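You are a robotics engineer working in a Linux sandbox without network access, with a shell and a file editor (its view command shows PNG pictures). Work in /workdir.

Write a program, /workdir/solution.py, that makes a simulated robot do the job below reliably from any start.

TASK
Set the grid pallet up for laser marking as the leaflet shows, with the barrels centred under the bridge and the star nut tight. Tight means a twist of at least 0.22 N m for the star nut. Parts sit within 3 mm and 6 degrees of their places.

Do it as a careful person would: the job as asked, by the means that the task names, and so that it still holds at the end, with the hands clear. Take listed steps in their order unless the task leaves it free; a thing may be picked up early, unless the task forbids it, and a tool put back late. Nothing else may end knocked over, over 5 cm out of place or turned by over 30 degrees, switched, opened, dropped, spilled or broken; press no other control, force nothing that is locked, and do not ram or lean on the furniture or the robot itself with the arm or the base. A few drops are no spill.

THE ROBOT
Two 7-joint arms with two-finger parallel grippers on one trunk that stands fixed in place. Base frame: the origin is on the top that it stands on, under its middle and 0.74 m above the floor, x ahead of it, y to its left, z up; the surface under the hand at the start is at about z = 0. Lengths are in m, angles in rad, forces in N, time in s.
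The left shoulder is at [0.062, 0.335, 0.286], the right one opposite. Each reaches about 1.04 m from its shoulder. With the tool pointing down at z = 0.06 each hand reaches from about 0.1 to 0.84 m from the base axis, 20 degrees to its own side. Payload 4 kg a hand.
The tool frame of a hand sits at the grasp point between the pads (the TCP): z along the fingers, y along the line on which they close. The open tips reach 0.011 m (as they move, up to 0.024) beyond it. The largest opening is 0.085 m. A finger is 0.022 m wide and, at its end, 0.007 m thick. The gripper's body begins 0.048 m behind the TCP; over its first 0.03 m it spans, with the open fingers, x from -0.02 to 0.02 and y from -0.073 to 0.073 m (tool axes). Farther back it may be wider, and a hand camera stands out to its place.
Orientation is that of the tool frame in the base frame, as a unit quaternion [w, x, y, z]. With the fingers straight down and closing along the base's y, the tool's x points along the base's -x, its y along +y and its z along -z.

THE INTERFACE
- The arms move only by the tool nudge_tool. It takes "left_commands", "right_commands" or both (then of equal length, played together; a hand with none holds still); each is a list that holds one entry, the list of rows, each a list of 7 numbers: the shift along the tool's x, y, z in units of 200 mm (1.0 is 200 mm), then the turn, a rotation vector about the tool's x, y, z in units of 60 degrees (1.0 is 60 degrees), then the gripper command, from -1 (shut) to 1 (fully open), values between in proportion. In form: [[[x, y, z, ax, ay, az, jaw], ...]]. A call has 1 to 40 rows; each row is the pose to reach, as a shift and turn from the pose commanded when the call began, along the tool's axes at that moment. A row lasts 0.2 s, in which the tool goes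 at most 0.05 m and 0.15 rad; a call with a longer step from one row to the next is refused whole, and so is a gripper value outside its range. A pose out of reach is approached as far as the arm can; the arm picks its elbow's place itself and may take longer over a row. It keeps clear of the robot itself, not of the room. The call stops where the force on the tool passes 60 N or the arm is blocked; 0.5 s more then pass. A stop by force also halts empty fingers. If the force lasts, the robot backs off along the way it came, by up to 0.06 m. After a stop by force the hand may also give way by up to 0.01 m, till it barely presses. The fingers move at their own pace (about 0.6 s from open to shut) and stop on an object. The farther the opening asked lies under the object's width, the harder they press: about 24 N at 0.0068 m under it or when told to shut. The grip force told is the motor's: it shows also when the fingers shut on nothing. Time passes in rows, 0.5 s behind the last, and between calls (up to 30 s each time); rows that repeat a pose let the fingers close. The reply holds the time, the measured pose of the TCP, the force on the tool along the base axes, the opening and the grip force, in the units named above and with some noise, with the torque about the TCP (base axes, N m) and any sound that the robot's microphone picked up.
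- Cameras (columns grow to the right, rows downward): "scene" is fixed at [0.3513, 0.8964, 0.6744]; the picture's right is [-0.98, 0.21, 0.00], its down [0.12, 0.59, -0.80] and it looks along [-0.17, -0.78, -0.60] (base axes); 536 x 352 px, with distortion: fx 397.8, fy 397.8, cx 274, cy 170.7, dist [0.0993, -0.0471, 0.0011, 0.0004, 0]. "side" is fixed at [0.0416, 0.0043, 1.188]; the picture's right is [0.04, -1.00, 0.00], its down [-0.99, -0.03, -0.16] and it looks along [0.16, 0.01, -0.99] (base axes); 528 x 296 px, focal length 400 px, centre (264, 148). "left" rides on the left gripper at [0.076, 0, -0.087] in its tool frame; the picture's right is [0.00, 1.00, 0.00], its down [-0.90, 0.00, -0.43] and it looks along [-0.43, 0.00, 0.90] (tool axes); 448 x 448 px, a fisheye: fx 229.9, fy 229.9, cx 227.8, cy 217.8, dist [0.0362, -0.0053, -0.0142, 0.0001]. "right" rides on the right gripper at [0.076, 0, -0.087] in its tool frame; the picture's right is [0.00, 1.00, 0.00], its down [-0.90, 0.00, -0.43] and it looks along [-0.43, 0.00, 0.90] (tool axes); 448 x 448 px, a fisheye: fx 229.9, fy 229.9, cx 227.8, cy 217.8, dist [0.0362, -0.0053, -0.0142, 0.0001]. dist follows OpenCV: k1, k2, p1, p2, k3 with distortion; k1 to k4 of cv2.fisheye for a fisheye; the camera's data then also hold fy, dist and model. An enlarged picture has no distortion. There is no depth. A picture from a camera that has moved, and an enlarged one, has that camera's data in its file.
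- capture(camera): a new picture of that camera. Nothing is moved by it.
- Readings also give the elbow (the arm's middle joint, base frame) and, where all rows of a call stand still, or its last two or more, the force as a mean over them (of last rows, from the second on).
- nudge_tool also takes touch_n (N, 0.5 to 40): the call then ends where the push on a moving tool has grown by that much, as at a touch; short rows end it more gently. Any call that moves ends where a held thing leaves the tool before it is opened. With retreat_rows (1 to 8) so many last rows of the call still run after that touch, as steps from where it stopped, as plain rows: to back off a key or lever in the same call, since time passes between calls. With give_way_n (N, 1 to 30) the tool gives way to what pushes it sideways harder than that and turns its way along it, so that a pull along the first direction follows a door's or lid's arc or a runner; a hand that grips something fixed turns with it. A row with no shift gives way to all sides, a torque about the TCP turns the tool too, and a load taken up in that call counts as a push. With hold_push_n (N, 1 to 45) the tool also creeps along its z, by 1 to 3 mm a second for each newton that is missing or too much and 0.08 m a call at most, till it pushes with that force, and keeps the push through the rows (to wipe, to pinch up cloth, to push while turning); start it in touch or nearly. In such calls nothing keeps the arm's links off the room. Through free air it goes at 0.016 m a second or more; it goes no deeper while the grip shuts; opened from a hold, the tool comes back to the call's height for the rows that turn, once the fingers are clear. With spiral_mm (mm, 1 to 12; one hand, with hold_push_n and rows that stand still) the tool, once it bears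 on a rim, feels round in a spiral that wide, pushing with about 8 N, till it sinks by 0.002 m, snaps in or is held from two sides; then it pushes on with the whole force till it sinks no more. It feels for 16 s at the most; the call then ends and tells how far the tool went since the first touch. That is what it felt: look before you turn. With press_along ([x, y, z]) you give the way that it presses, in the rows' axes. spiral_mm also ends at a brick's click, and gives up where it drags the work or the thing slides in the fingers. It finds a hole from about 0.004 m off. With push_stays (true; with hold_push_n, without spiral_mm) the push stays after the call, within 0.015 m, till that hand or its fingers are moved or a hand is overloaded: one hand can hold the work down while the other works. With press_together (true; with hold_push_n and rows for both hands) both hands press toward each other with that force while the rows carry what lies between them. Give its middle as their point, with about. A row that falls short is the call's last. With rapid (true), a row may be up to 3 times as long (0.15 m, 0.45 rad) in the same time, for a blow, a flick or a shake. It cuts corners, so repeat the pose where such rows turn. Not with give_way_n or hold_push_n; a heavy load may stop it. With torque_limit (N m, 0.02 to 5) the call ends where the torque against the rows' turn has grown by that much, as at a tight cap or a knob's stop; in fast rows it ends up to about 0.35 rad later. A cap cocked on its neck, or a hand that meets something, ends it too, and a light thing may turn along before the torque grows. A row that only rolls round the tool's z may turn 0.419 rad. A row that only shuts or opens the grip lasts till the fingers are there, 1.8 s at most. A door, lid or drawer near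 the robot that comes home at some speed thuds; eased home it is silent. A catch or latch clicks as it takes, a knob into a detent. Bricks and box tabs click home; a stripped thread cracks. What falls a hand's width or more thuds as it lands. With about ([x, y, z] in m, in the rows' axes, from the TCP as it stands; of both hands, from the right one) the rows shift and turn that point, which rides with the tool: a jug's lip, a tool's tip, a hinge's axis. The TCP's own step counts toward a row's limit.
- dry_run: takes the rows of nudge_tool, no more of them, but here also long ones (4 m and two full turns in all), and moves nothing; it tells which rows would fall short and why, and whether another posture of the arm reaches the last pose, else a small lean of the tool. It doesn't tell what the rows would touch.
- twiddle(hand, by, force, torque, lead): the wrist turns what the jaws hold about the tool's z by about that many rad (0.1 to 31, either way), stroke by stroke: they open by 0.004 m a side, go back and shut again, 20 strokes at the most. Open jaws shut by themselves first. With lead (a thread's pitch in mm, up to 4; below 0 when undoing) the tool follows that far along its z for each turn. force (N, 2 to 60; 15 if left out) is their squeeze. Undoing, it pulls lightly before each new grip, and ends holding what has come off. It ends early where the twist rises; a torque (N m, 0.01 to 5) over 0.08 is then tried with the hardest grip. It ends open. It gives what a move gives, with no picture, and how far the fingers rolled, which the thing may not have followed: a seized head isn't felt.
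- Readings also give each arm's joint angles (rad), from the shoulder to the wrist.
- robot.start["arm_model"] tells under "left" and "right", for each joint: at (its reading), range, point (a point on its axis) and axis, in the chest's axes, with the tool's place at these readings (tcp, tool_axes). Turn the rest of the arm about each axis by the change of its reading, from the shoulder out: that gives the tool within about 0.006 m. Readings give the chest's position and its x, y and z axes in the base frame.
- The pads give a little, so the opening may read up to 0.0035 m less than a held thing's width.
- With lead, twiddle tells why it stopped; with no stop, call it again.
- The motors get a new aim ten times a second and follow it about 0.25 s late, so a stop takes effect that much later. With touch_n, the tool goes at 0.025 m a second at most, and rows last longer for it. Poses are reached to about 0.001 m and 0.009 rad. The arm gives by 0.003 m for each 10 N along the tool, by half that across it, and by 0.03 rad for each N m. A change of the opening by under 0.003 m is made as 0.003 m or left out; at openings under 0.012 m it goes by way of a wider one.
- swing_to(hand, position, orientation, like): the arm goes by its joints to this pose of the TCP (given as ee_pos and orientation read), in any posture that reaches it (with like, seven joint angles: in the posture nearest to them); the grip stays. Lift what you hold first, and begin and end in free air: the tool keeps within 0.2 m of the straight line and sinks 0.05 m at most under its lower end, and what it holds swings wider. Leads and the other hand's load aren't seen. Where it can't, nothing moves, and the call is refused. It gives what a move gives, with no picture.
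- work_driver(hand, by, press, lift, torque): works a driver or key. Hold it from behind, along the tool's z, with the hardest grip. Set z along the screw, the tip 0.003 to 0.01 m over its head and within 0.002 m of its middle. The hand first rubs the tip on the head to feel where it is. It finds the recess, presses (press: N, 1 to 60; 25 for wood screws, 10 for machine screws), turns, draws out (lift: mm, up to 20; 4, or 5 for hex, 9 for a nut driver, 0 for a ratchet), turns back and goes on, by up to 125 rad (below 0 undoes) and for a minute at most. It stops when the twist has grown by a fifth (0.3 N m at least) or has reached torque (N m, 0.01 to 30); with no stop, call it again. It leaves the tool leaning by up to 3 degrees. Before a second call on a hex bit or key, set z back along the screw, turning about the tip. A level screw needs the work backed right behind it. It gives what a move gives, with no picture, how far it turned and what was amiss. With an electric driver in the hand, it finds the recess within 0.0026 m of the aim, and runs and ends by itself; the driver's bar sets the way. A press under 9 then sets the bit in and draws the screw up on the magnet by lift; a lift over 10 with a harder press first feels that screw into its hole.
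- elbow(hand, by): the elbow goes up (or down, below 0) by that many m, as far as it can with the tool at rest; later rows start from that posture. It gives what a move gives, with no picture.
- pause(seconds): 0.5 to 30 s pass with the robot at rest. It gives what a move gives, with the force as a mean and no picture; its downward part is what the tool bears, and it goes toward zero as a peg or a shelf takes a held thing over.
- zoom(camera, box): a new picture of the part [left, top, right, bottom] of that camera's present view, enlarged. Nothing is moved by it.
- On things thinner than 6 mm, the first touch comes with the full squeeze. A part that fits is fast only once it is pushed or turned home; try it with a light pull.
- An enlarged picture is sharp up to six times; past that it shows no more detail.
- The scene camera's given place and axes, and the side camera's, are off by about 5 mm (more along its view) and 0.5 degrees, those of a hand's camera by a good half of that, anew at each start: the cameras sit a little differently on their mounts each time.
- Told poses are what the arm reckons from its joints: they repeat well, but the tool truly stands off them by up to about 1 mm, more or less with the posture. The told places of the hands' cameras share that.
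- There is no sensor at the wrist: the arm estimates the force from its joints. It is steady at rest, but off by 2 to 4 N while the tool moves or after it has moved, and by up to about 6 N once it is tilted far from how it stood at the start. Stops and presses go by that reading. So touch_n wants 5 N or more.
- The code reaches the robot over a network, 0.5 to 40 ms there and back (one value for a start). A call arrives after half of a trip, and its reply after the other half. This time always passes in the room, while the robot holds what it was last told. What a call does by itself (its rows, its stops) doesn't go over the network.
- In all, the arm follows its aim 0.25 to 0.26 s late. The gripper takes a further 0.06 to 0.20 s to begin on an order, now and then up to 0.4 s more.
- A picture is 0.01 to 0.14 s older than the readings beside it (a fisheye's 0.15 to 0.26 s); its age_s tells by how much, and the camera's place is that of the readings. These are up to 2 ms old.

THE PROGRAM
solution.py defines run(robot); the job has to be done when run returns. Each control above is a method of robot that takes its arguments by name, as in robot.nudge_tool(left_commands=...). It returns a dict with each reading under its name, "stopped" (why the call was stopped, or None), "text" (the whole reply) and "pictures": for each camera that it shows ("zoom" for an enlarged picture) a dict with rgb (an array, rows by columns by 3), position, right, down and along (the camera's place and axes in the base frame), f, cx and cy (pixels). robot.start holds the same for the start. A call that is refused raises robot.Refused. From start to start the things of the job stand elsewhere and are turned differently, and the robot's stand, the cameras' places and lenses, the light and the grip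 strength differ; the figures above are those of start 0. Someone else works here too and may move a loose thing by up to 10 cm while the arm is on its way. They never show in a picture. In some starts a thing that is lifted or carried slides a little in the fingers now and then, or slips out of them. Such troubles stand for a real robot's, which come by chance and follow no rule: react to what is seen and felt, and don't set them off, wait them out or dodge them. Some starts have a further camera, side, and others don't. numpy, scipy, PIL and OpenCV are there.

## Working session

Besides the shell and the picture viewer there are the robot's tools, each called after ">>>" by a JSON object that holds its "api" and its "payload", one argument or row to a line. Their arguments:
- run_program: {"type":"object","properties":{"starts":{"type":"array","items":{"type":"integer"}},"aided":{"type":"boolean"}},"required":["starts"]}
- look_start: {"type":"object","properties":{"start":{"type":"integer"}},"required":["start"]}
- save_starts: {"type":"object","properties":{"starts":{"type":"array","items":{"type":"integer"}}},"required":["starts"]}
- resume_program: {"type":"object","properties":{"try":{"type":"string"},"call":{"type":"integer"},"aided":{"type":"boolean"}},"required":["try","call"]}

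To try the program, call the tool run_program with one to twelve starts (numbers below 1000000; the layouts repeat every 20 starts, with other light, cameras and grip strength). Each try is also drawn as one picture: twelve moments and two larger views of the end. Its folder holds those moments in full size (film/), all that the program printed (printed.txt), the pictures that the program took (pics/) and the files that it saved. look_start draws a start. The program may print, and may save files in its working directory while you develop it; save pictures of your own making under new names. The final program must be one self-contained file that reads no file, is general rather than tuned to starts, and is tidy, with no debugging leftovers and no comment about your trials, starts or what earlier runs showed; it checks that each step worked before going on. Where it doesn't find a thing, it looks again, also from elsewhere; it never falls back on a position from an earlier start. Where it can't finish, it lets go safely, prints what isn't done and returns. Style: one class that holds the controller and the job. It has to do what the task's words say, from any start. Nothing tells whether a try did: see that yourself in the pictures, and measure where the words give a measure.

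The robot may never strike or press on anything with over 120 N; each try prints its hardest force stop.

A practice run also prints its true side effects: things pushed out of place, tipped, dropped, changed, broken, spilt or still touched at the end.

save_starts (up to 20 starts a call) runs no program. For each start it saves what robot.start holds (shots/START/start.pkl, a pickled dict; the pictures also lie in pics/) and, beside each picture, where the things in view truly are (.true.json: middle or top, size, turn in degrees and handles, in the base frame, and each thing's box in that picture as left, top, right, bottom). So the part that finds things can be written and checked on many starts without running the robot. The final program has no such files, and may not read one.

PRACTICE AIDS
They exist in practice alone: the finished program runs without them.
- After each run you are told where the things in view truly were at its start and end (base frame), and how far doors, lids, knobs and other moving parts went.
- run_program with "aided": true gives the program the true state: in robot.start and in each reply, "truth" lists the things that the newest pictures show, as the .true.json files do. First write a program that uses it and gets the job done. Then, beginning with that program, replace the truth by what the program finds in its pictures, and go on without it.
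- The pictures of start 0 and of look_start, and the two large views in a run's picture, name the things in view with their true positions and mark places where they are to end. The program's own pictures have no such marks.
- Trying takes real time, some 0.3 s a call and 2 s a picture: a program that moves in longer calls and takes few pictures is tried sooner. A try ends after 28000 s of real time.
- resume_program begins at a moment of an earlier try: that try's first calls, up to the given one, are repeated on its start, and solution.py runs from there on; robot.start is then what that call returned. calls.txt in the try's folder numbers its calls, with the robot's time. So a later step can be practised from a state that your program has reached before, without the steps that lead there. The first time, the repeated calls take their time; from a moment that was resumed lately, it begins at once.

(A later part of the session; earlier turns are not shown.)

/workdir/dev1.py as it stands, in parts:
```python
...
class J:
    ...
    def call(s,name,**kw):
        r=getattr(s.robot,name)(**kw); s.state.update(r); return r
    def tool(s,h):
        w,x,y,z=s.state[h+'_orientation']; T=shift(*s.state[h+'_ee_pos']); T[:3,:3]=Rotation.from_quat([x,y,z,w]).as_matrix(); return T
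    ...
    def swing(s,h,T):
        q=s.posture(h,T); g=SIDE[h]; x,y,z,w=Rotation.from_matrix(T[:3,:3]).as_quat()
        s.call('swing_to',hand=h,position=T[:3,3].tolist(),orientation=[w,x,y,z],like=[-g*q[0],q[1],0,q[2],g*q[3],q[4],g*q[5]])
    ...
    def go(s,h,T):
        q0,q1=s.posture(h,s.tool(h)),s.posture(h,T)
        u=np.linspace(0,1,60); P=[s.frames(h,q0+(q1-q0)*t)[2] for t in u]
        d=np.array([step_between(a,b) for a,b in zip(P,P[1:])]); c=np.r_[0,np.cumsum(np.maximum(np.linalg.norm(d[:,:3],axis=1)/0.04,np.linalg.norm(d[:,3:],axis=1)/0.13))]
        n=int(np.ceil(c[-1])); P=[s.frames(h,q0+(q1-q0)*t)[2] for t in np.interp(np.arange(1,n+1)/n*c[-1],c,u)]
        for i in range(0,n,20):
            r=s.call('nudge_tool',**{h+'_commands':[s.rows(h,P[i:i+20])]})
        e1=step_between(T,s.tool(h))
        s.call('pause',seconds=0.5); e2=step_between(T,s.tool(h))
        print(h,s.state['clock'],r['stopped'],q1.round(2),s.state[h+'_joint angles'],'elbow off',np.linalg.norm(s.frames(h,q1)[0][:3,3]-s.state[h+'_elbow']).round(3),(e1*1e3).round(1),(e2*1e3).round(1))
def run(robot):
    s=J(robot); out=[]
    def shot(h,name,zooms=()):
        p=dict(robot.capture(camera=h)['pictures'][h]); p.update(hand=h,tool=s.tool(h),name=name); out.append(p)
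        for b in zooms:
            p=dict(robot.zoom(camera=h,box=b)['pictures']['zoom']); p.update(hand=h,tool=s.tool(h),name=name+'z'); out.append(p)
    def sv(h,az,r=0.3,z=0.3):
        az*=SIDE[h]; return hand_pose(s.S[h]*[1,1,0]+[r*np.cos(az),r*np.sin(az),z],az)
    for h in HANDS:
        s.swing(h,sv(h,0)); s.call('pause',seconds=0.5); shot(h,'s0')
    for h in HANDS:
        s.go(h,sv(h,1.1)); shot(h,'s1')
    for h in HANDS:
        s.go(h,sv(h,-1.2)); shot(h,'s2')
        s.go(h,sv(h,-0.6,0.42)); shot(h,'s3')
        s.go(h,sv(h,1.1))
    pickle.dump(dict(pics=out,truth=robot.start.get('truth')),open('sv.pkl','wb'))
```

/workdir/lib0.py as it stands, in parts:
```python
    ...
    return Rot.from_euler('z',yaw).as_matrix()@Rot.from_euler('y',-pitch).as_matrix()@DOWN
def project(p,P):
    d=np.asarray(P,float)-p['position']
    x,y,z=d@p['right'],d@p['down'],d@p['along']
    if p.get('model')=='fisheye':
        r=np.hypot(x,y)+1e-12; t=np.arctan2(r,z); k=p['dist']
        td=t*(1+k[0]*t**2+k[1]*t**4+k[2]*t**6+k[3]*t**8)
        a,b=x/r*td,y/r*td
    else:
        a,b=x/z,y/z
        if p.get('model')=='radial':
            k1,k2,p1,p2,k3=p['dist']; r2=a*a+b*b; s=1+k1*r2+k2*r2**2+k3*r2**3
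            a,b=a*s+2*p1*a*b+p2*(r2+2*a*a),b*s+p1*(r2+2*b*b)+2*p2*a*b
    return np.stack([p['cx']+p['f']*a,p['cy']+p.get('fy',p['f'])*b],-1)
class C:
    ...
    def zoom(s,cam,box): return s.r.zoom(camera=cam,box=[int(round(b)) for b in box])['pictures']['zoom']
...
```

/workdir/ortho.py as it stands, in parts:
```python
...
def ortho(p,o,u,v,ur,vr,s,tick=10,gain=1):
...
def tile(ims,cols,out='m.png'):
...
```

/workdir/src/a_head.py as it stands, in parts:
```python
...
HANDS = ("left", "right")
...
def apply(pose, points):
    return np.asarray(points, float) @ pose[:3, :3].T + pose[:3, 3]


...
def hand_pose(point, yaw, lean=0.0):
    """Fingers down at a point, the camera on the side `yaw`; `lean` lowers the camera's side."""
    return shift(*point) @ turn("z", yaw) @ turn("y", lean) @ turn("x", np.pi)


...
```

View /workdir/m.png

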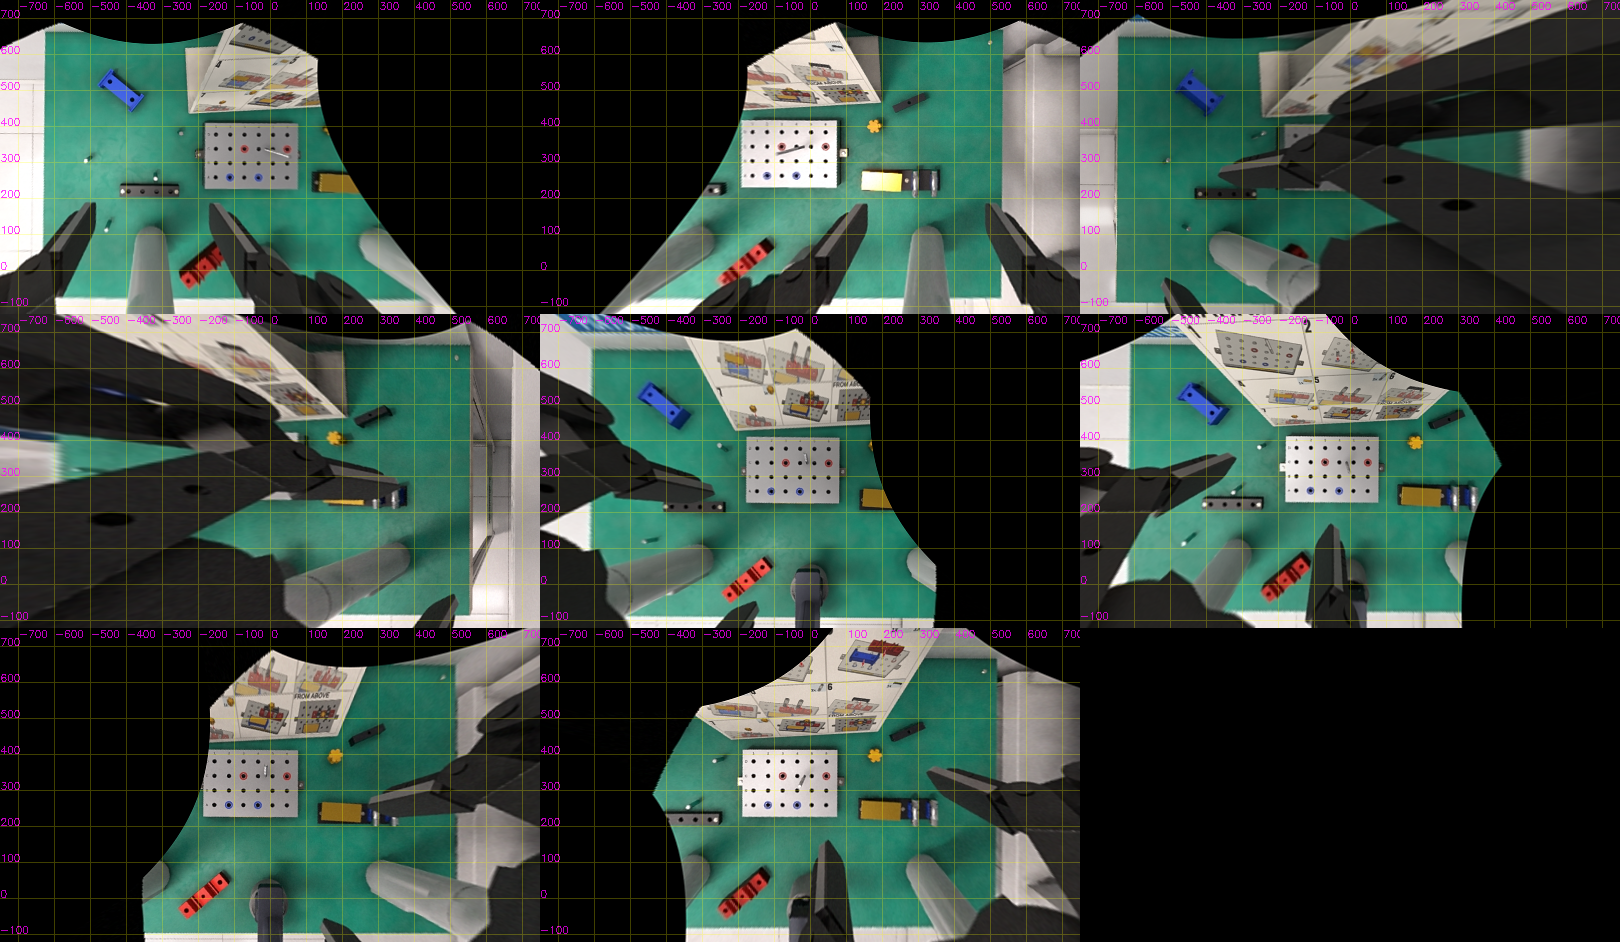

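```bash
cd /workdir; python3 - <<'E'
s=open('dev1.py').read()
s=s[:s.index("    for h in HANDS:\n        s.swing")]
s=s.replace("        print(h,s.state['clock']","        0 and print(h,s.state['clock']")
s+='''    for h in HANDS:
        s.swing(h,sv(h,0,0.36)); s.call('pause',seconds=0.5); shot(h,'s0')
    for h in HANDS:
        s.go(h,sv(h,1.0)); shot(h,'s1')
    from_lib=dict(robot.start['pictures']['left'])
    def zoomat(h,P,half,name):
        T=s.tool(h); p=dict(from_lib); R=T[:3,:3]
        p.update(position=apply(T,[0.076,0,-0.087]),right=R[:,1],down=R@[-0.903,0,-0.43],along=R@[-0.43,0,0.903])
        q=project(p,P); hh=np.arctan(half/np.linalg.norm(P-p['position']))*230
        p=dict(robot.zoom(camera=h,box=[int(x) for x in np.clip([q[0]-hh,q[1]-hh,q[0]+hh,q[1]+hh],0,447)])['pictures']['zoom']); p.update(hand=h,tool=T,name=name,width=s.state[h+'_width']); out.append(p)
    tr=robot.start['truth']; tr=tr['things'] if isinstance(tr,dict) else tr
    b=[t for t in tr if t['name']=='sensor barrel'][0]['centre']; pal=np.array([b[0]+0.08,b[1]+0.347,0.02])
    for h in HANDS:
        s.go(h,sv(h,-1.15)); shot(h,'s2')
        s.go(h,sv(h,-0.6,0.42)); shot(h,'s3')
        az=np.arctan2(*(pal-s.S[h])[1::-1])
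        for k,(y,z) in enumerate(((-1.8,0.2),(0,0.14),(1.8,0.2))):
            y+=az; s.go(h,hand_pose(pal+[-0.04*np.cos(y),-0.04*np.sin(y),z],y)); zoomat(h,pal,0.14,'cal')
        for t in tr:
            P=np.array(t['centre']); r=[np.hypot(*(P-s.S[g])[:2]) for g in HANDS]
            best=HANDS[int(np.argmin([x if x>0.26 else 9 for x in r]))]
            if best!=h or t['name']=='leaflet' or max(r)>0.66 and min(r)<=0.26 or min(r)<0.14 or P[0]<0.1: continue
            az=np.arctan2(*(P-s.S[h])[1::-1]); y=np.radians(t['yaw'])+(np.pi/2 if t['name']=='sensor barrel' else 0)
            y=az+(y-az+np.pi/2)%np.pi-np.pi/2
            if P[0]>pal[0]+0.06 and abs(P[1]-pal[1])<0.3: continue
            w={'locating pin':0.03,'sensor barrel':0.036,'plate nest':0.056,'vee block':0.058,'blank tag':0.068,'clamp bridge':0.038,'star nut':0.054}[t['name']]
            s.opening[h]=w
            s.go(h,hand_pose([P[0],P[1],0.16],y)); s.go(h,hand_pose([P[0],P[1],0.08],y)); zoomat(h,P,max(t['size'])/2+0.025,t['name']); out[-1]['true']=t
            s.go(h,hand_pose([P[0],P[1],0.16],y))
        s.opening[h]=0.085
        s.go(h,sv(h,1.1))
    pickle.dump(dict(pics=out,truth=tr,pal=pal),open('sv.pkl','wb'))
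'''
l=open('lib0.py').read()
s=l[l.index('def project'):l.index('class C')]+s
open('dev1.py','w').write(s)
E
cat src/a_head.py dev1.py > solution.py
```

```text
(no output)
```

>>> {"api": "run_program", "payload": {
  "starts": [20,21,22,24,26,29,31,32,34,35,37,38],
  "aided": true
}}

```text
start 20: the program ran to its end; ended at 144 s after 97 calls; force stops 0; side effects: none; picture: runs/008_start20/film.png
truly, at the start (base frame, m): locating pin middle [0.221, 0.047, 0.015], turned -160.0 degrees; locating pin middle [0.436, 0.275, 0.015], turned 73.0 degrees; locating pin middle [0.163, 0.281, 0.015], turned 158.0 degrees; locating pin middle [0.208, 0.235, 0.015], turned 168.0 degrees; sensor barrel middle [0.29, -0.347, 0.018], turned -90.0 degrees; sensor barrel middle [0.29, -0.399, 0.018], turned -90.0 degrees; plate nest middle [0.236, 0.137, 0.013], turned -140.0 degrees; vee block middle [0.378, 0.402, 0.014], turned -146.0 degrees; blank tag middle [0.293, -0.259, 0.016], turned -87.0 degrees; clamp bridge middle [0.457, -0.39, 0.01], turned -16.0 degrees; star nut middle [0.146, -0.192, 0.013], turned 39.0 degrees; leaflet middle [0.608, -0.025, 0.133], turned -92.0 degrees
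truly, at the end (base frame, m): locating pin middle [0.221, 0.047, 0.015], turned -160.0 degrees; locating pin middle [0.436, 0.275, 0.015], turned 73.0 degrees; locating pin middle [0.163, 0.281, 0.015], turned 158.0 degrees; locating pin middle [0.208, 0.235, 0.015], turned 168.0 degrees; sensor barrel middle [0.29, -0.347, 0.018], turned -90.0 degrees; sensor barrel middle [0.29, -0.399, 0.018], turned -90.0 degrees; plate nest middle [0.236, 0.137, 0.013], turned -140.0 degrees; vee block middle [0.378, 0.402, 0.014], turned -146.0 degrees; blank tag middle [0.293, -0.259, 0.016], turned -87.0 degrees; clamp bridge middle [0.457, -0.39, 0.01], turned -16.0 degrees; star nut middle [0.146, -0.192, 0.013], turned 39.0 degrees

start 21: the program ran to its end; ended at 164 s after 113 calls; force stops 0; side effects: none; picture: runs/008_start21/film.png
truly, at the start (base frame, m): locating pin middle [0.206, 0.264, 0.015], turned -1.0 degrees; locating pin middle [0.143, 0.051, 0.015], turned -96.0 degrees; locating pin middle [0.235, 0.11, 0.015], turned -45.0 degrees; locating pin middle [0.344, 0.23, 0.015], turned -105.0 degrees; sensor barrel middle [0.29, -0.347, 0.018], turned -90.0 degrees; sensor barrel middle [0.29, -0.399, 0.018], turned -90.0 degrees; plate nest middle [0.4, 0.477, 0.013], turned 84.0 degrees; vee block middle [0.478, 0.333, 0.014], turned 25.0 degrees; blank tag middle [0.29, -0.253, 0.016], turned -90.0 degrees; clamp bridge middle [0.21, -0.1, 0.01], turned -99.0 degrees; star nut middle [0.515, -0.38, 0.013], turned 163.0 degrees; leaflet middle [0.606, 0.023, 0.133], turned -84.0 degrees
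truly, at the end (base frame, m): locating pin middle [0.206, 0.264, 0.015], turned -1.0 degrees; locating pin middle [0.143, 0.051, 0.015], turned -96.0 degrees; locating pin middle [0.235, 0.11, 0.015], turned -45.0 degrees; locating pin middle [0.344, 0.23, 0.015], turned -105.0 degrees; sensor barrel middle [0.29, -0.347, 0.018], turned -90.0 degrees; sensor barrel middle [0.29, -0.399, 0.018], turned -90.0 degrees; plate nest middle [0.4, 0.477, 0.013], turned 84.0 degrees; vee block middle [0.478, 0.333, 0.014], turned 25.0 degrees; blank tag middle [0.29, -0.253, 0.016], turned -90.0 degrees; clamp bridge middle [0.21, -0.1, 0.01], turned -99.0 degrees; star nut middle [0.515, -0.38, 0.013], turned 163.0 degrees

start 22: the program ran to its end; ended at 121 s after 82 calls; force stops 0; side effects: none; picture: runs/008_start22/film.png
truly, at the start (base frame, m): locating pin middle [0.259, 0.314, 0.015], turned 152.0 degrees; locating pin middle [0.158, 0.28, 0.015], turned -84.0 degrees; locating pin middle [0.1, 0.041, 0.015], turned 85.0 degrees; locating pin middle [0.423, 0.021, 0.015], turned -77.0 degrees; sensor barrel middle [0.24, -0.397, 0.018], turned -90.0 degrees; sensor barrel middle [0.24, -0.449, 0.018], turned -90.0 degrees; plate nest middle [0.354, 0.176, 0.013], turned -64.0 degrees; vee block middle [0.485, 0.318, 0.014], turned -168.0 degrees; blank tag middle [0.235, -0.313, 0.016], turned -91.0 degrees; clamp bridge middle [0.354, -0.513, 0.01], turned -48.0 degrees; star nut middle [0.257, -0.567, 0.013], turned 76.0 degrees; leaflet middle [0.562, -0.078, 0.133], turned -92.0 degrees
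truly, at the end (base frame, m): locating pin middle [0.259, 0.314, 0.015], turned 152.0 degrees; locating pin middle [0.158, 0.28, 0.015], turned -84.0 degrees; locating pin middle [0.1, 0.041, 0.015], turned 85.0 degrees; locating pin middle [0.423, 0.021, 0.015], turned -77.0 degrees; sensor barrel middle [0.24, -0.397, 0.018], turned -90.0 degrees; sensor barrel middle [0.24, -0.449, 0.018], turned -90.0 degrees; plate nest middle [0.354, 0.176, 0.013], turned -64.0 degrees; vee block middle [0.485, 0.318, 0.014], turned -168.0 degrees; blank tag middle [0.235, -0.313, 0.016], turned -91.0 degrees; clamp bridge middle [0.354, -0.513, 0.01], turned -48.0 degrees; star nut middle [0.257, -0.567, 0.013], turned 76.0 degrees

start 24: the program ran to its end; ended at 126 s after 89 calls; force stops 0; side effects: none; picture: runs/008_start24/film.png
truly, at the start (base frame, m): locating pin middle [0.273, 0.055, 0.015], turned -17.0 degrees; locating pin middle [0.422, 0.149, 0.015], turned 48.0 degrees; locating pin middle [0.421, 0.111, 0.015], turned -90.0 degrees; locating pin middle [0.202, 0.06, 0.015], turned 31.0 degrees; sensor barrel middle [0.29, -0.447, 0.018], turned -90.0 degrees; sensor barrel middle [0.29, -0.499, 0.018], turned -90.0 degrees; plate nest middle [0.371, 0.287, 0.013], turned -167.0 degrees; vee block middle [0.068, 0.188, 0.014], turned 15.0 degrees; blank tag middle [0.286, -0.359, 0.016], turned -89.0 degrees; clamp bridge middle [0.488, -0.356, 0.01], turned 19.0 degrees; star nut middle [0.077, -0.133, 0.013], turned -111.0 degrees; leaflet middle [0.563, -0.011, 0.133], turned -89.0 degrees
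truly, at the end (base frame, m): locating pin middle [0.273, 0.055, 0.015], turned -17.0 degrees; locating pin middle [0.422, 0.149, 0.015], turned 48.0 degrees; locating pin middle [0.421, 0.111, 0.015], turned -90.0 degrees; locating pin middle [0.202, 0.06, 0.015], turned 31.0 degrees; sensor barrel middle [0.29, -0.447, 0.018], turned -90.0 degrees; sensor barrel middle [0.29, -0.499, 0.018], turned -90.0 degrees; plate nest middle [0.371, 0.287, 0.013], turned -167.0 degrees; vee block middle [0.068, 0.188, 0.014], turned 15.0 degrees; blank tag middle [0.286, -0.359, 0.016], turned -89.0 degrees; clamp bridge middle [0.488, -0.356, 0.01], turned 19.0 degrees; star nut middle [0.077, -0.133, 0.013], turned -111.0 degrees

start 26: the program ran to its end; ended at 122 s after 82 calls; force stops 0; side effects: none; picture: runs/008_start26/film.png
truly, at the start (base frame, m): locating pin middle [0.092, 0.254, 0.015], turned 105.0 degrees; locating pin middle [0.186, 0.164, 0.015], turned -37.0 degrees; locating pin middle [0.343, 0.235, 0.015], turned 97.0 degrees; locating pin middle [0.263, 0.138, 0.015], turned -45.0 degrees; sensor barrel middle [0.29, -0.297, 0.018], turned -90.0 degrees; sensor barrel middle [0.29, -0.349, 0.018], turned -90.0 degrees; plate nest middle [0.2, 0.501, 0.013], turned -142.0 degrees; vee block middle [0.445, 0.262, 0.014], turned -120.0 degrees; blank tag middle [0.29, -0.203, 0.016], turned -90.0 degrees; clamp bridge middle [0.457, -0.204, 0.01], turned 76.0 degrees; star nut middle [0.389, -0.38, 0.013], turned -62.0 degrees; leaflet middle [0.614, 0.02, 0.133], turned -90.0 degrees
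truly, at the end (base frame, m): locating pin middle [0.092, 0.254, 0.015], turned 105.0 degrees; locating pin middle [0.186, 0.164, 0.015], turned -37.0 degrees; locating pin middle [0.343, 0.235, 0.015], turned 97.0 degrees; locating pin middle [0.263, 0.138, 0.015], turned -45.0 degrees; sensor barrel middle [0.29, -0.297, 0.018], turned -90.0 degrees; sensor barrel middle [0.29, -0.349, 0.018], turned -90.0 degrees; plate nest middle [0.2, 0.501, 0.013], turned -142.0 degrees; vee block middle [0.445, 0.262, 0.014], turned -120.0 degrees; blank tag middle [0.29, -0.203, 0.016], turned -90.0 degrees; clamp bridge middle [0.457, -0.204, 0.01], turned 76.0 degrees; star nut middle [0.389, -0.38, 0.013], turned -62.0 degrees

start 29: the program ran to its end; ended at 147 s after 97 calls; force stops 0; side effects: none; picture: runs/008_start29/film.png
truly, at the start (base frame, m): locating pin middle [0.14, 0.352, 0.015], turned -58.0 degrees; locating pin middle [0.224, 0.116, 0.015], turned 49.0 degrees; locating pin middle [0.219, 0.231, 0.015], turned -36.0 degrees; locating pin middle [0.101, 0.197, 0.015], turned -116.0 degrees; sensor barrel middle [0.29, -0.347, 0.018], turned -90.0 degrees; sensor barrel middle [0.29, -0.399, 0.018], turned -90.0 degrees; plate nest middle [0.354, 0.217, 0.013], turned -71.0 degrees; vee block middle [0.391, 0.396, 0.014], turned -145.0 degrees; blank tag middle [0.29, -0.253, 0.016], turned -90.0 degrees; clamp bridge middle [0.349, -0.149, 0.011], turned -2.0 degrees; star nut middle [0.151, -0.138, 0.013], turned -136.0 degrees; leaflet middle [0.569, 0.066, 0.133], turned -92.0 degrees
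truly, at the end (base frame, m): locating pin middle [0.14, 0.352, 0.015], turned -58.0 degrees; locating pin middle [0.224, 0.116, 0.015], turned 49.0 degrees; locating pin middle [0.219, 0.231, 0.015], turned -36.0 degrees; locating pin middle [0.101, 0.197, 0.015], turned -116.0 degrees; sensor barrel middle [0.29, -0.347, 0.018], turned -90.0 degrees; sensor barrel middle [0.29, -0.399, 0.018], turned -90.0 degrees; plate nest middle [0.354, 0.217, 0.013], turned -71.0 degrees; vee block middle [0.391, 0.396, 0.014], turned -145.0 degrees; blank tag middle [0.29, -0.253, 0.016], turned -90.0 degrees; clamp bridge middle [0.349, -0.149, 0.011], turned -2.0 degrees; star nut middle [0.151, -0.138, 0.013], turned -136.0 degrees

start 31: the program ran to its end; ended at 166 s after 112 calls; force stops 0; side effects: none; picture: runs/008_start31/film.png
truly, at the start (base frame, m): locating pin middle [0.314, -0.009, 0.015], turned -31.0 degrees; locating pin middle [0.474, -0.129, 0.015], turned -158.0 degrees; locating pin middle [0.413, -0.026, 0.015], turned 75.0 degrees; locating pin middle [0.09, -0.085, 0.015], turned -83.0 degrees; sensor barrel middle [0.29, -0.547, 0.018], turned -90.0 degrees; sensor barrel middle [0.29, -0.599, 0.018], turned -90.0 degrees; plate nest middle [0.108, 0.19, 0.013], turned -96.0 degrees; vee block middle [0.5, 0.147, 0.014], turned -4.0 degrees; blank tag middle [0.29, -0.453, 0.016], turned -90.0 degrees; clamp bridge middle [0.417, -0.67, 0.01], turned 171.0 degrees; star nut middle [0.427, -0.474, 0.013], turned -89.0 degrees; leaflet middle [0.599, -0.195, 0.133], turned -89.0 degrees
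truly, at the end (base frame, m): locating pin middle [0.314, -0.009, 0.015], turned -31.0 degrees; locating pin middle [0.474, -0.129, 0.015], turned -158.0 degrees; locating pin middle [0.413, -0.026, 0.015], turned 75.0 degrees; locating pin middle [0.09, -0.085, 0.015], turned -83.0 degrees; sensor barrel middle [0.29, -0.547, 0.018], turned -90.0 degrees; sensor barrel middle [0.29, -0.599, 0.018], turned -90.0 degrees; plate nest middle [0.108, 0.19, 0.013], turned -96.0 degrees; vee block middle [0.5, 0.147, 0.014], turned -4.0 degrees; blank tag middle [0.29, -0.453, 0.016], turned -90.0 degrees; clamp bridge middle [0.417, -0.67, 0.01], turned 171.0 degrees; star nut middle [0.427, -0.474, 0.013], turned -89.0 degrees

start 32: the program ran to its end; ended at 136 s after 89 calls; force stops 0; side effects: none; picture: runs/008_start32/film.png
truly, at the start (base frame, m): locating pin middle [0.368, 0.249, 0.015], turned 99.0 degrees; locating pin middle [0.422, 0.042, 0.015], turned -126.0 degrees; locating pin middle [0.19, 0.293, 0.015], turned 22.0 degrees; locating pin middle [0.452, 0.18, 0.015], turned 106.0 degrees; sensor barrel middle [0.29, -0.447, 0.018], turned -90.0 degrees; sensor barrel middle [0.29, -0.499, 0.018], turned -90.0 degrees; plate nest middle [0.1, 0.12, 0.013], turned -27.0 degrees; vee block middle [0.406, 0.087, 0.014], turned -179.0 degrees; blank tag middle [0.29, -0.353, 0.016], turned -90.0 degrees; clamp bridge middle [0.383, -0.301, 0.01], turned 68.0 degrees; star nut middle [0.18, -0.385, 0.013], turned 5.0 degrees; leaflet middle [0.613, -0.12, 0.133], turned -92.0 degrees
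truly, at the end (base frame, m): locating pin middle [0.368, 0.249, 0.015], turned 99.0 degrees; locating pin middle [0.422, 0.042, 0.015], turned -126.0 degrees; locating pin middle [0.19, 0.293, 0.015], turned 22.0 degrees; locating pin middle [0.452, 0.18, 0.015], turned 106.0 degrees; sensor barrel middle [0.29, -0.447, 0.018], turned -90.0 degrees; sensor barrel middle [0.29, -0.499, 0.018], turned -90.0 degrees; plate nest middle [0.1, 0.12, 0.013], turned -27.0 degrees; vee block middle [0.406, 0.087, 0.014], turned -179.0 degrees; blank tag middle [0.29, -0.353, 0.016], turned -90.0 degrees; clamp bridge middle [0.383, -0.301, 0.01], turned 68.0 degrees; star nut middle [0.18, -0.385, 0.013], turned 5.0 degrees

start 34: the program ran to its end; ended at 135 s after 90 calls; force stops 0; side effects: none; picture: runs/008_start34/film.png
truly, at the start (base frame, m): locating pin middle [0.305, 0.121, 0.015], turned 77.0 degrees; locating pin middle [0.183, -0.17, 0.015], turned -94.0 degrees; locating pin middle [0.261, -0.097, 0.015], turned 159.0 degrees; locating pin middle [0.221, 0.113, 0.015], turned 149.0 degrees; sensor barrel middle [0.29, -0.447, 0.018], turned -90.0 degrees; sensor barrel middle [0.29, -0.499, 0.018], turned -90.0 degrees; plate nest middle [0.076, 0.145, 0.013], turned 59.0 degrees; vee block middle [0.457, 0.127, 0.014], turned 102.0 degrees; blank tag middle [0.291, -0.36, 0.016], turned -86.0 degrees; clamp bridge middle [0.16, -0.406, 0.01], turned 113.0 degrees; star nut middle [0.364, -0.293, 0.013], turned -108.0 degrees; leaflet middle [0.575, -0.263, 0.133], turned -88.0 degrees
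truly, at the end (base frame, m): locating pin middle [0.305, 0.121, 0.015], turned 77.0 degrees; locating pin middle [0.183, -0.17, 0.015], turned -94.0 degrees; locating pin middle [0.261, -0.097, 0.015], turned 159.0 degrees; locating pin middle [0.221, 0.113, 0.015], turned 149.0 degrees; sensor barrel middle [0.29, -0.447, 0.018], turned -90.0 degrees; sensor barrel middle [0.29, -0.499, 0.018], turned -90.0 degrees; plate nest middle [0.076, 0.145, 0.013], turned 59.0 degrees; vee block middle [0.457, 0.127, 0.014], turned 102.0 degrees; blank tag middle [0.291, -0.36, 0.016], turned -86.0 degrees; clamp bridge middle [0.16, -0.406, 0.01], turned 113.0 degrees; star nut middle [0.364, -0.293, 0.013], turned -108.0 degrees

start 35: the program ran to its end; ended at 147 s after 99 calls; force stops 0; side effects: none; picture: runs/008_start35/film.png
truly, at the start (base frame, m): locating pin middle [0.137, 0.188, 0.015], turned -6.0 degrees; locating pin middle [0.109, 0.079, 0.015], turned 105.0 degrees; locating pin middle [0.096, 0.134, 0.015], turned -130.0 degrees; locating pin middle [0.28, 0.466, 0.015], turned 134.0 degrees; sensor barrel middle [0.24, -0.297, 0.018], turned -90.0 degrees; sensor barrel middle [0.24, -0.349, 0.018], turned -90.0 degrees; plate nest middle [0.37, 0.447, 0.013], turned 80.0 degrees; vee block middle [0.403, 0.313, 0.014], turned -12.0 degrees; blank tag middle [0.24, -0.203, 0.016], turned -90.0 degrees; clamp bridge middle [0.43, -0.306, 0.01], turned 171.0 degrees; star nut middle [0.153, 0.029, 0.013], turned -111.0 degrees; leaflet middle [0.565, -0.014, 0.133], turned -91.0 degrees
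truly, at the end (base frame, m): locating pin middle [0.137, 0.188, 0.015], turned -6.0 degrees; locating pin middle [0.109, 0.079, 0.015], turned 105.0 degrees; locating pin middle [0.096, 0.134, 0.015], turned -130.0 degrees; locating pin middle [0.28, 0.466, 0.015], turned 134.0 degrees; sensor barrel middle [0.24, -0.297, 0.018], turned -90.0 degrees; sensor barrel middle [0.24, -0.349, 0.018], turned -90.0 degrees; plate nest middle [0.37, 0.447, 0.013], turned 80.0 degrees; vee block middle [0.403, 0.313, 0.014], turned -12.0 degrees; blank tag middle [0.24, -0.203, 0.016], turned -90.0 degrees; clamp bridge middle [0.43, -0.306, 0.01], turned 171.0 degrees; star nut middle [0.153, 0.029, 0.013], turned -111.0 degrees

start 37: the program ran to its end; ended at 149 s after 103 calls; force stops 0; side effects: none; picture: runs/008_start37/film.png
truly, at the start (base frame, m): locating pin middle [0.511, 0.288, 0.015], turned -87.0 degrees; locating pin middle [0.202, 0.245, 0.015], turned 68.0 degrees; locating pin middle [0.352, 0.428, 0.015], turned 173.0 degrees; locating pin middle [0.481, 0.339, 0.015], turned 169.0 degrees; sensor barrel middle [0.29, -0.347, 0.018], turned -90.0 degrees; sensor barrel middle [0.29, -0.399, 0.018], turned -90.0 degrees; plate nest middle [0.37, 0.246, 0.013], turned -94.0 degrees; vee block middle [0.157, 0.131, 0.014], turned 12.0 degrees; blank tag middle [0.29, -0.253, 0.016], turned -90.0 degrees; clamp bridge middle [0.22, -0.095, 0.01], turned -71.0 degrees; star nut middle [0.511, -0.308, 0.013], turned -33.0 degrees; leaflet middle [0.587, -0.014, 0.133], turned -92.0 degrees
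truly, at the end (base frame, m): locating pin middle [0.511, 0.288, 0.015], turned -87.0 degrees; locating pin middle [0.202, 0.245, 0.015], turned 68.0 degrees; locating pin middle [0.352, 0.428, 0.015], turned 173.0 degrees; locating pin middle [0.481, 0.339, 0.015], turned 169.0 degrees; sensor barrel middle [0.29, -0.347, 0.018], turned -90.0 degrees; sensor barrel middle [0.29, -0.399, 0.018], turned -90.0 degrees; plate nest middle [0.37, 0.246, 0.013], turned -94.0 degrees; vee block middle [0.157, 0.131, 0.014], turned 12.0 degrees; blank tag middle [0.29, -0.253, 0.016], turned -90.0 degrees; clamp bridge middle [0.22, -0.095, 0.01], turned -71.0 degrees; star nut middle [0.511, -0.308, 0.013], turned -33.0 degrees

start 38: the program ran to its end; ended at 135 s after 89 calls; force stops 0; side effects: none; picture: runs/008_start38/film.png
truly, at the start (base frame, m): locating pin middle [0.215, 0.116, 0.015], turned 6.0 degrees; locating pin middle [0.256, 0.403, 0.015], turned 97.0 degrees; locating pin middle [0.323, 0.382, 0.015], turned 64.0 degrees; locating pin middle [0.475, -0.037, 0.015], turned -123.0 degrees; sensor barrel middle [0.29, -0.347, 0.018], turned -90.0 degrees; sensor barrel middle [0.29, -0.399, 0.018], turned -90.0 degrees; plate nest middle [0.345, 0.248, 0.013], turned 116.0 degrees; vee block middle [0.475, 0.298, 0.014], turned 74.0 degrees; blank tag middle [0.29, -0.253, 0.016], turned -90.0 degrees; clamp bridge middle [0.24, -0.025, 0.01], turned -111.0 degrees; star nut middle [0.205, -0.156, 0.013], turned 83.0 degrees; leaflet middle [0.622, -0.013, 0.133], turned -90.0 degrees
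truly, at the end (base frame, m): locating pin middle [0.215, 0.116, 0.015], turned 6.0 degrees; locating pin middle [0.256, 0.403, 0.015], turned 97.0 degrees; locating pin middle [0.323, 0.382, 0.015], turned 64.0 degrees; locating pin middle [0.475, -0.037, 0.015], turned -123.0 degrees; sensor barrel middle [0.29, -0.347, 0.018], turned -90.0 degrees; sensor barrel middle [0.29, -0.399, 0.018], turned -90.0 degrees; plate nest middle [0.345, 0.248, 0.013], turned 116.0 degrees; vee block middle [0.475, 0.298, 0.014], turned 74.0 degrees; blank tag middle [0.29, -0.253, 0.016], turned -90.0 degrees; clamp bridge middle [0.24, -0.025, 0.01], turned -111.0 degrees; star nut middle [0.205, -0.156, 0.013], turned 83.0 degrees
```

```bash
cd /workdir
python3 - <<'E'
from ortho import *
import glob
D=[pickle.load(open(f,'rb')) for f in sorted(glob.glob('runs/008*/sv.pkl'))]
ims=[]
for nm in ['locating pin','sensor barrel','blank tag','clamp bridge']:
    for d in D[:12]:
        p=[p for p in d['pics'] if p['name']==nm]
        if p: ims.append(cv2.resize(p[0]['rgb'],(200,200),interpolation=cv2.INTER_AREA))
    ims=ims[:len(ims)//8*8]
X,Y,Z=np.eye(3)
tile(ims,8,'m1.png')
ims=[]
for d in D:
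    p=[p for p in d['pics'] if p['name']=='s0' and p['hand']=='right'][0]
    ims.append(ortho(p,[d['pal'][0],d['pal'][1],0.02],-Y,X,(130,530),(-230,130),1,tick=1000))
tile(ims,4)
E
```

```text
(no output)
```

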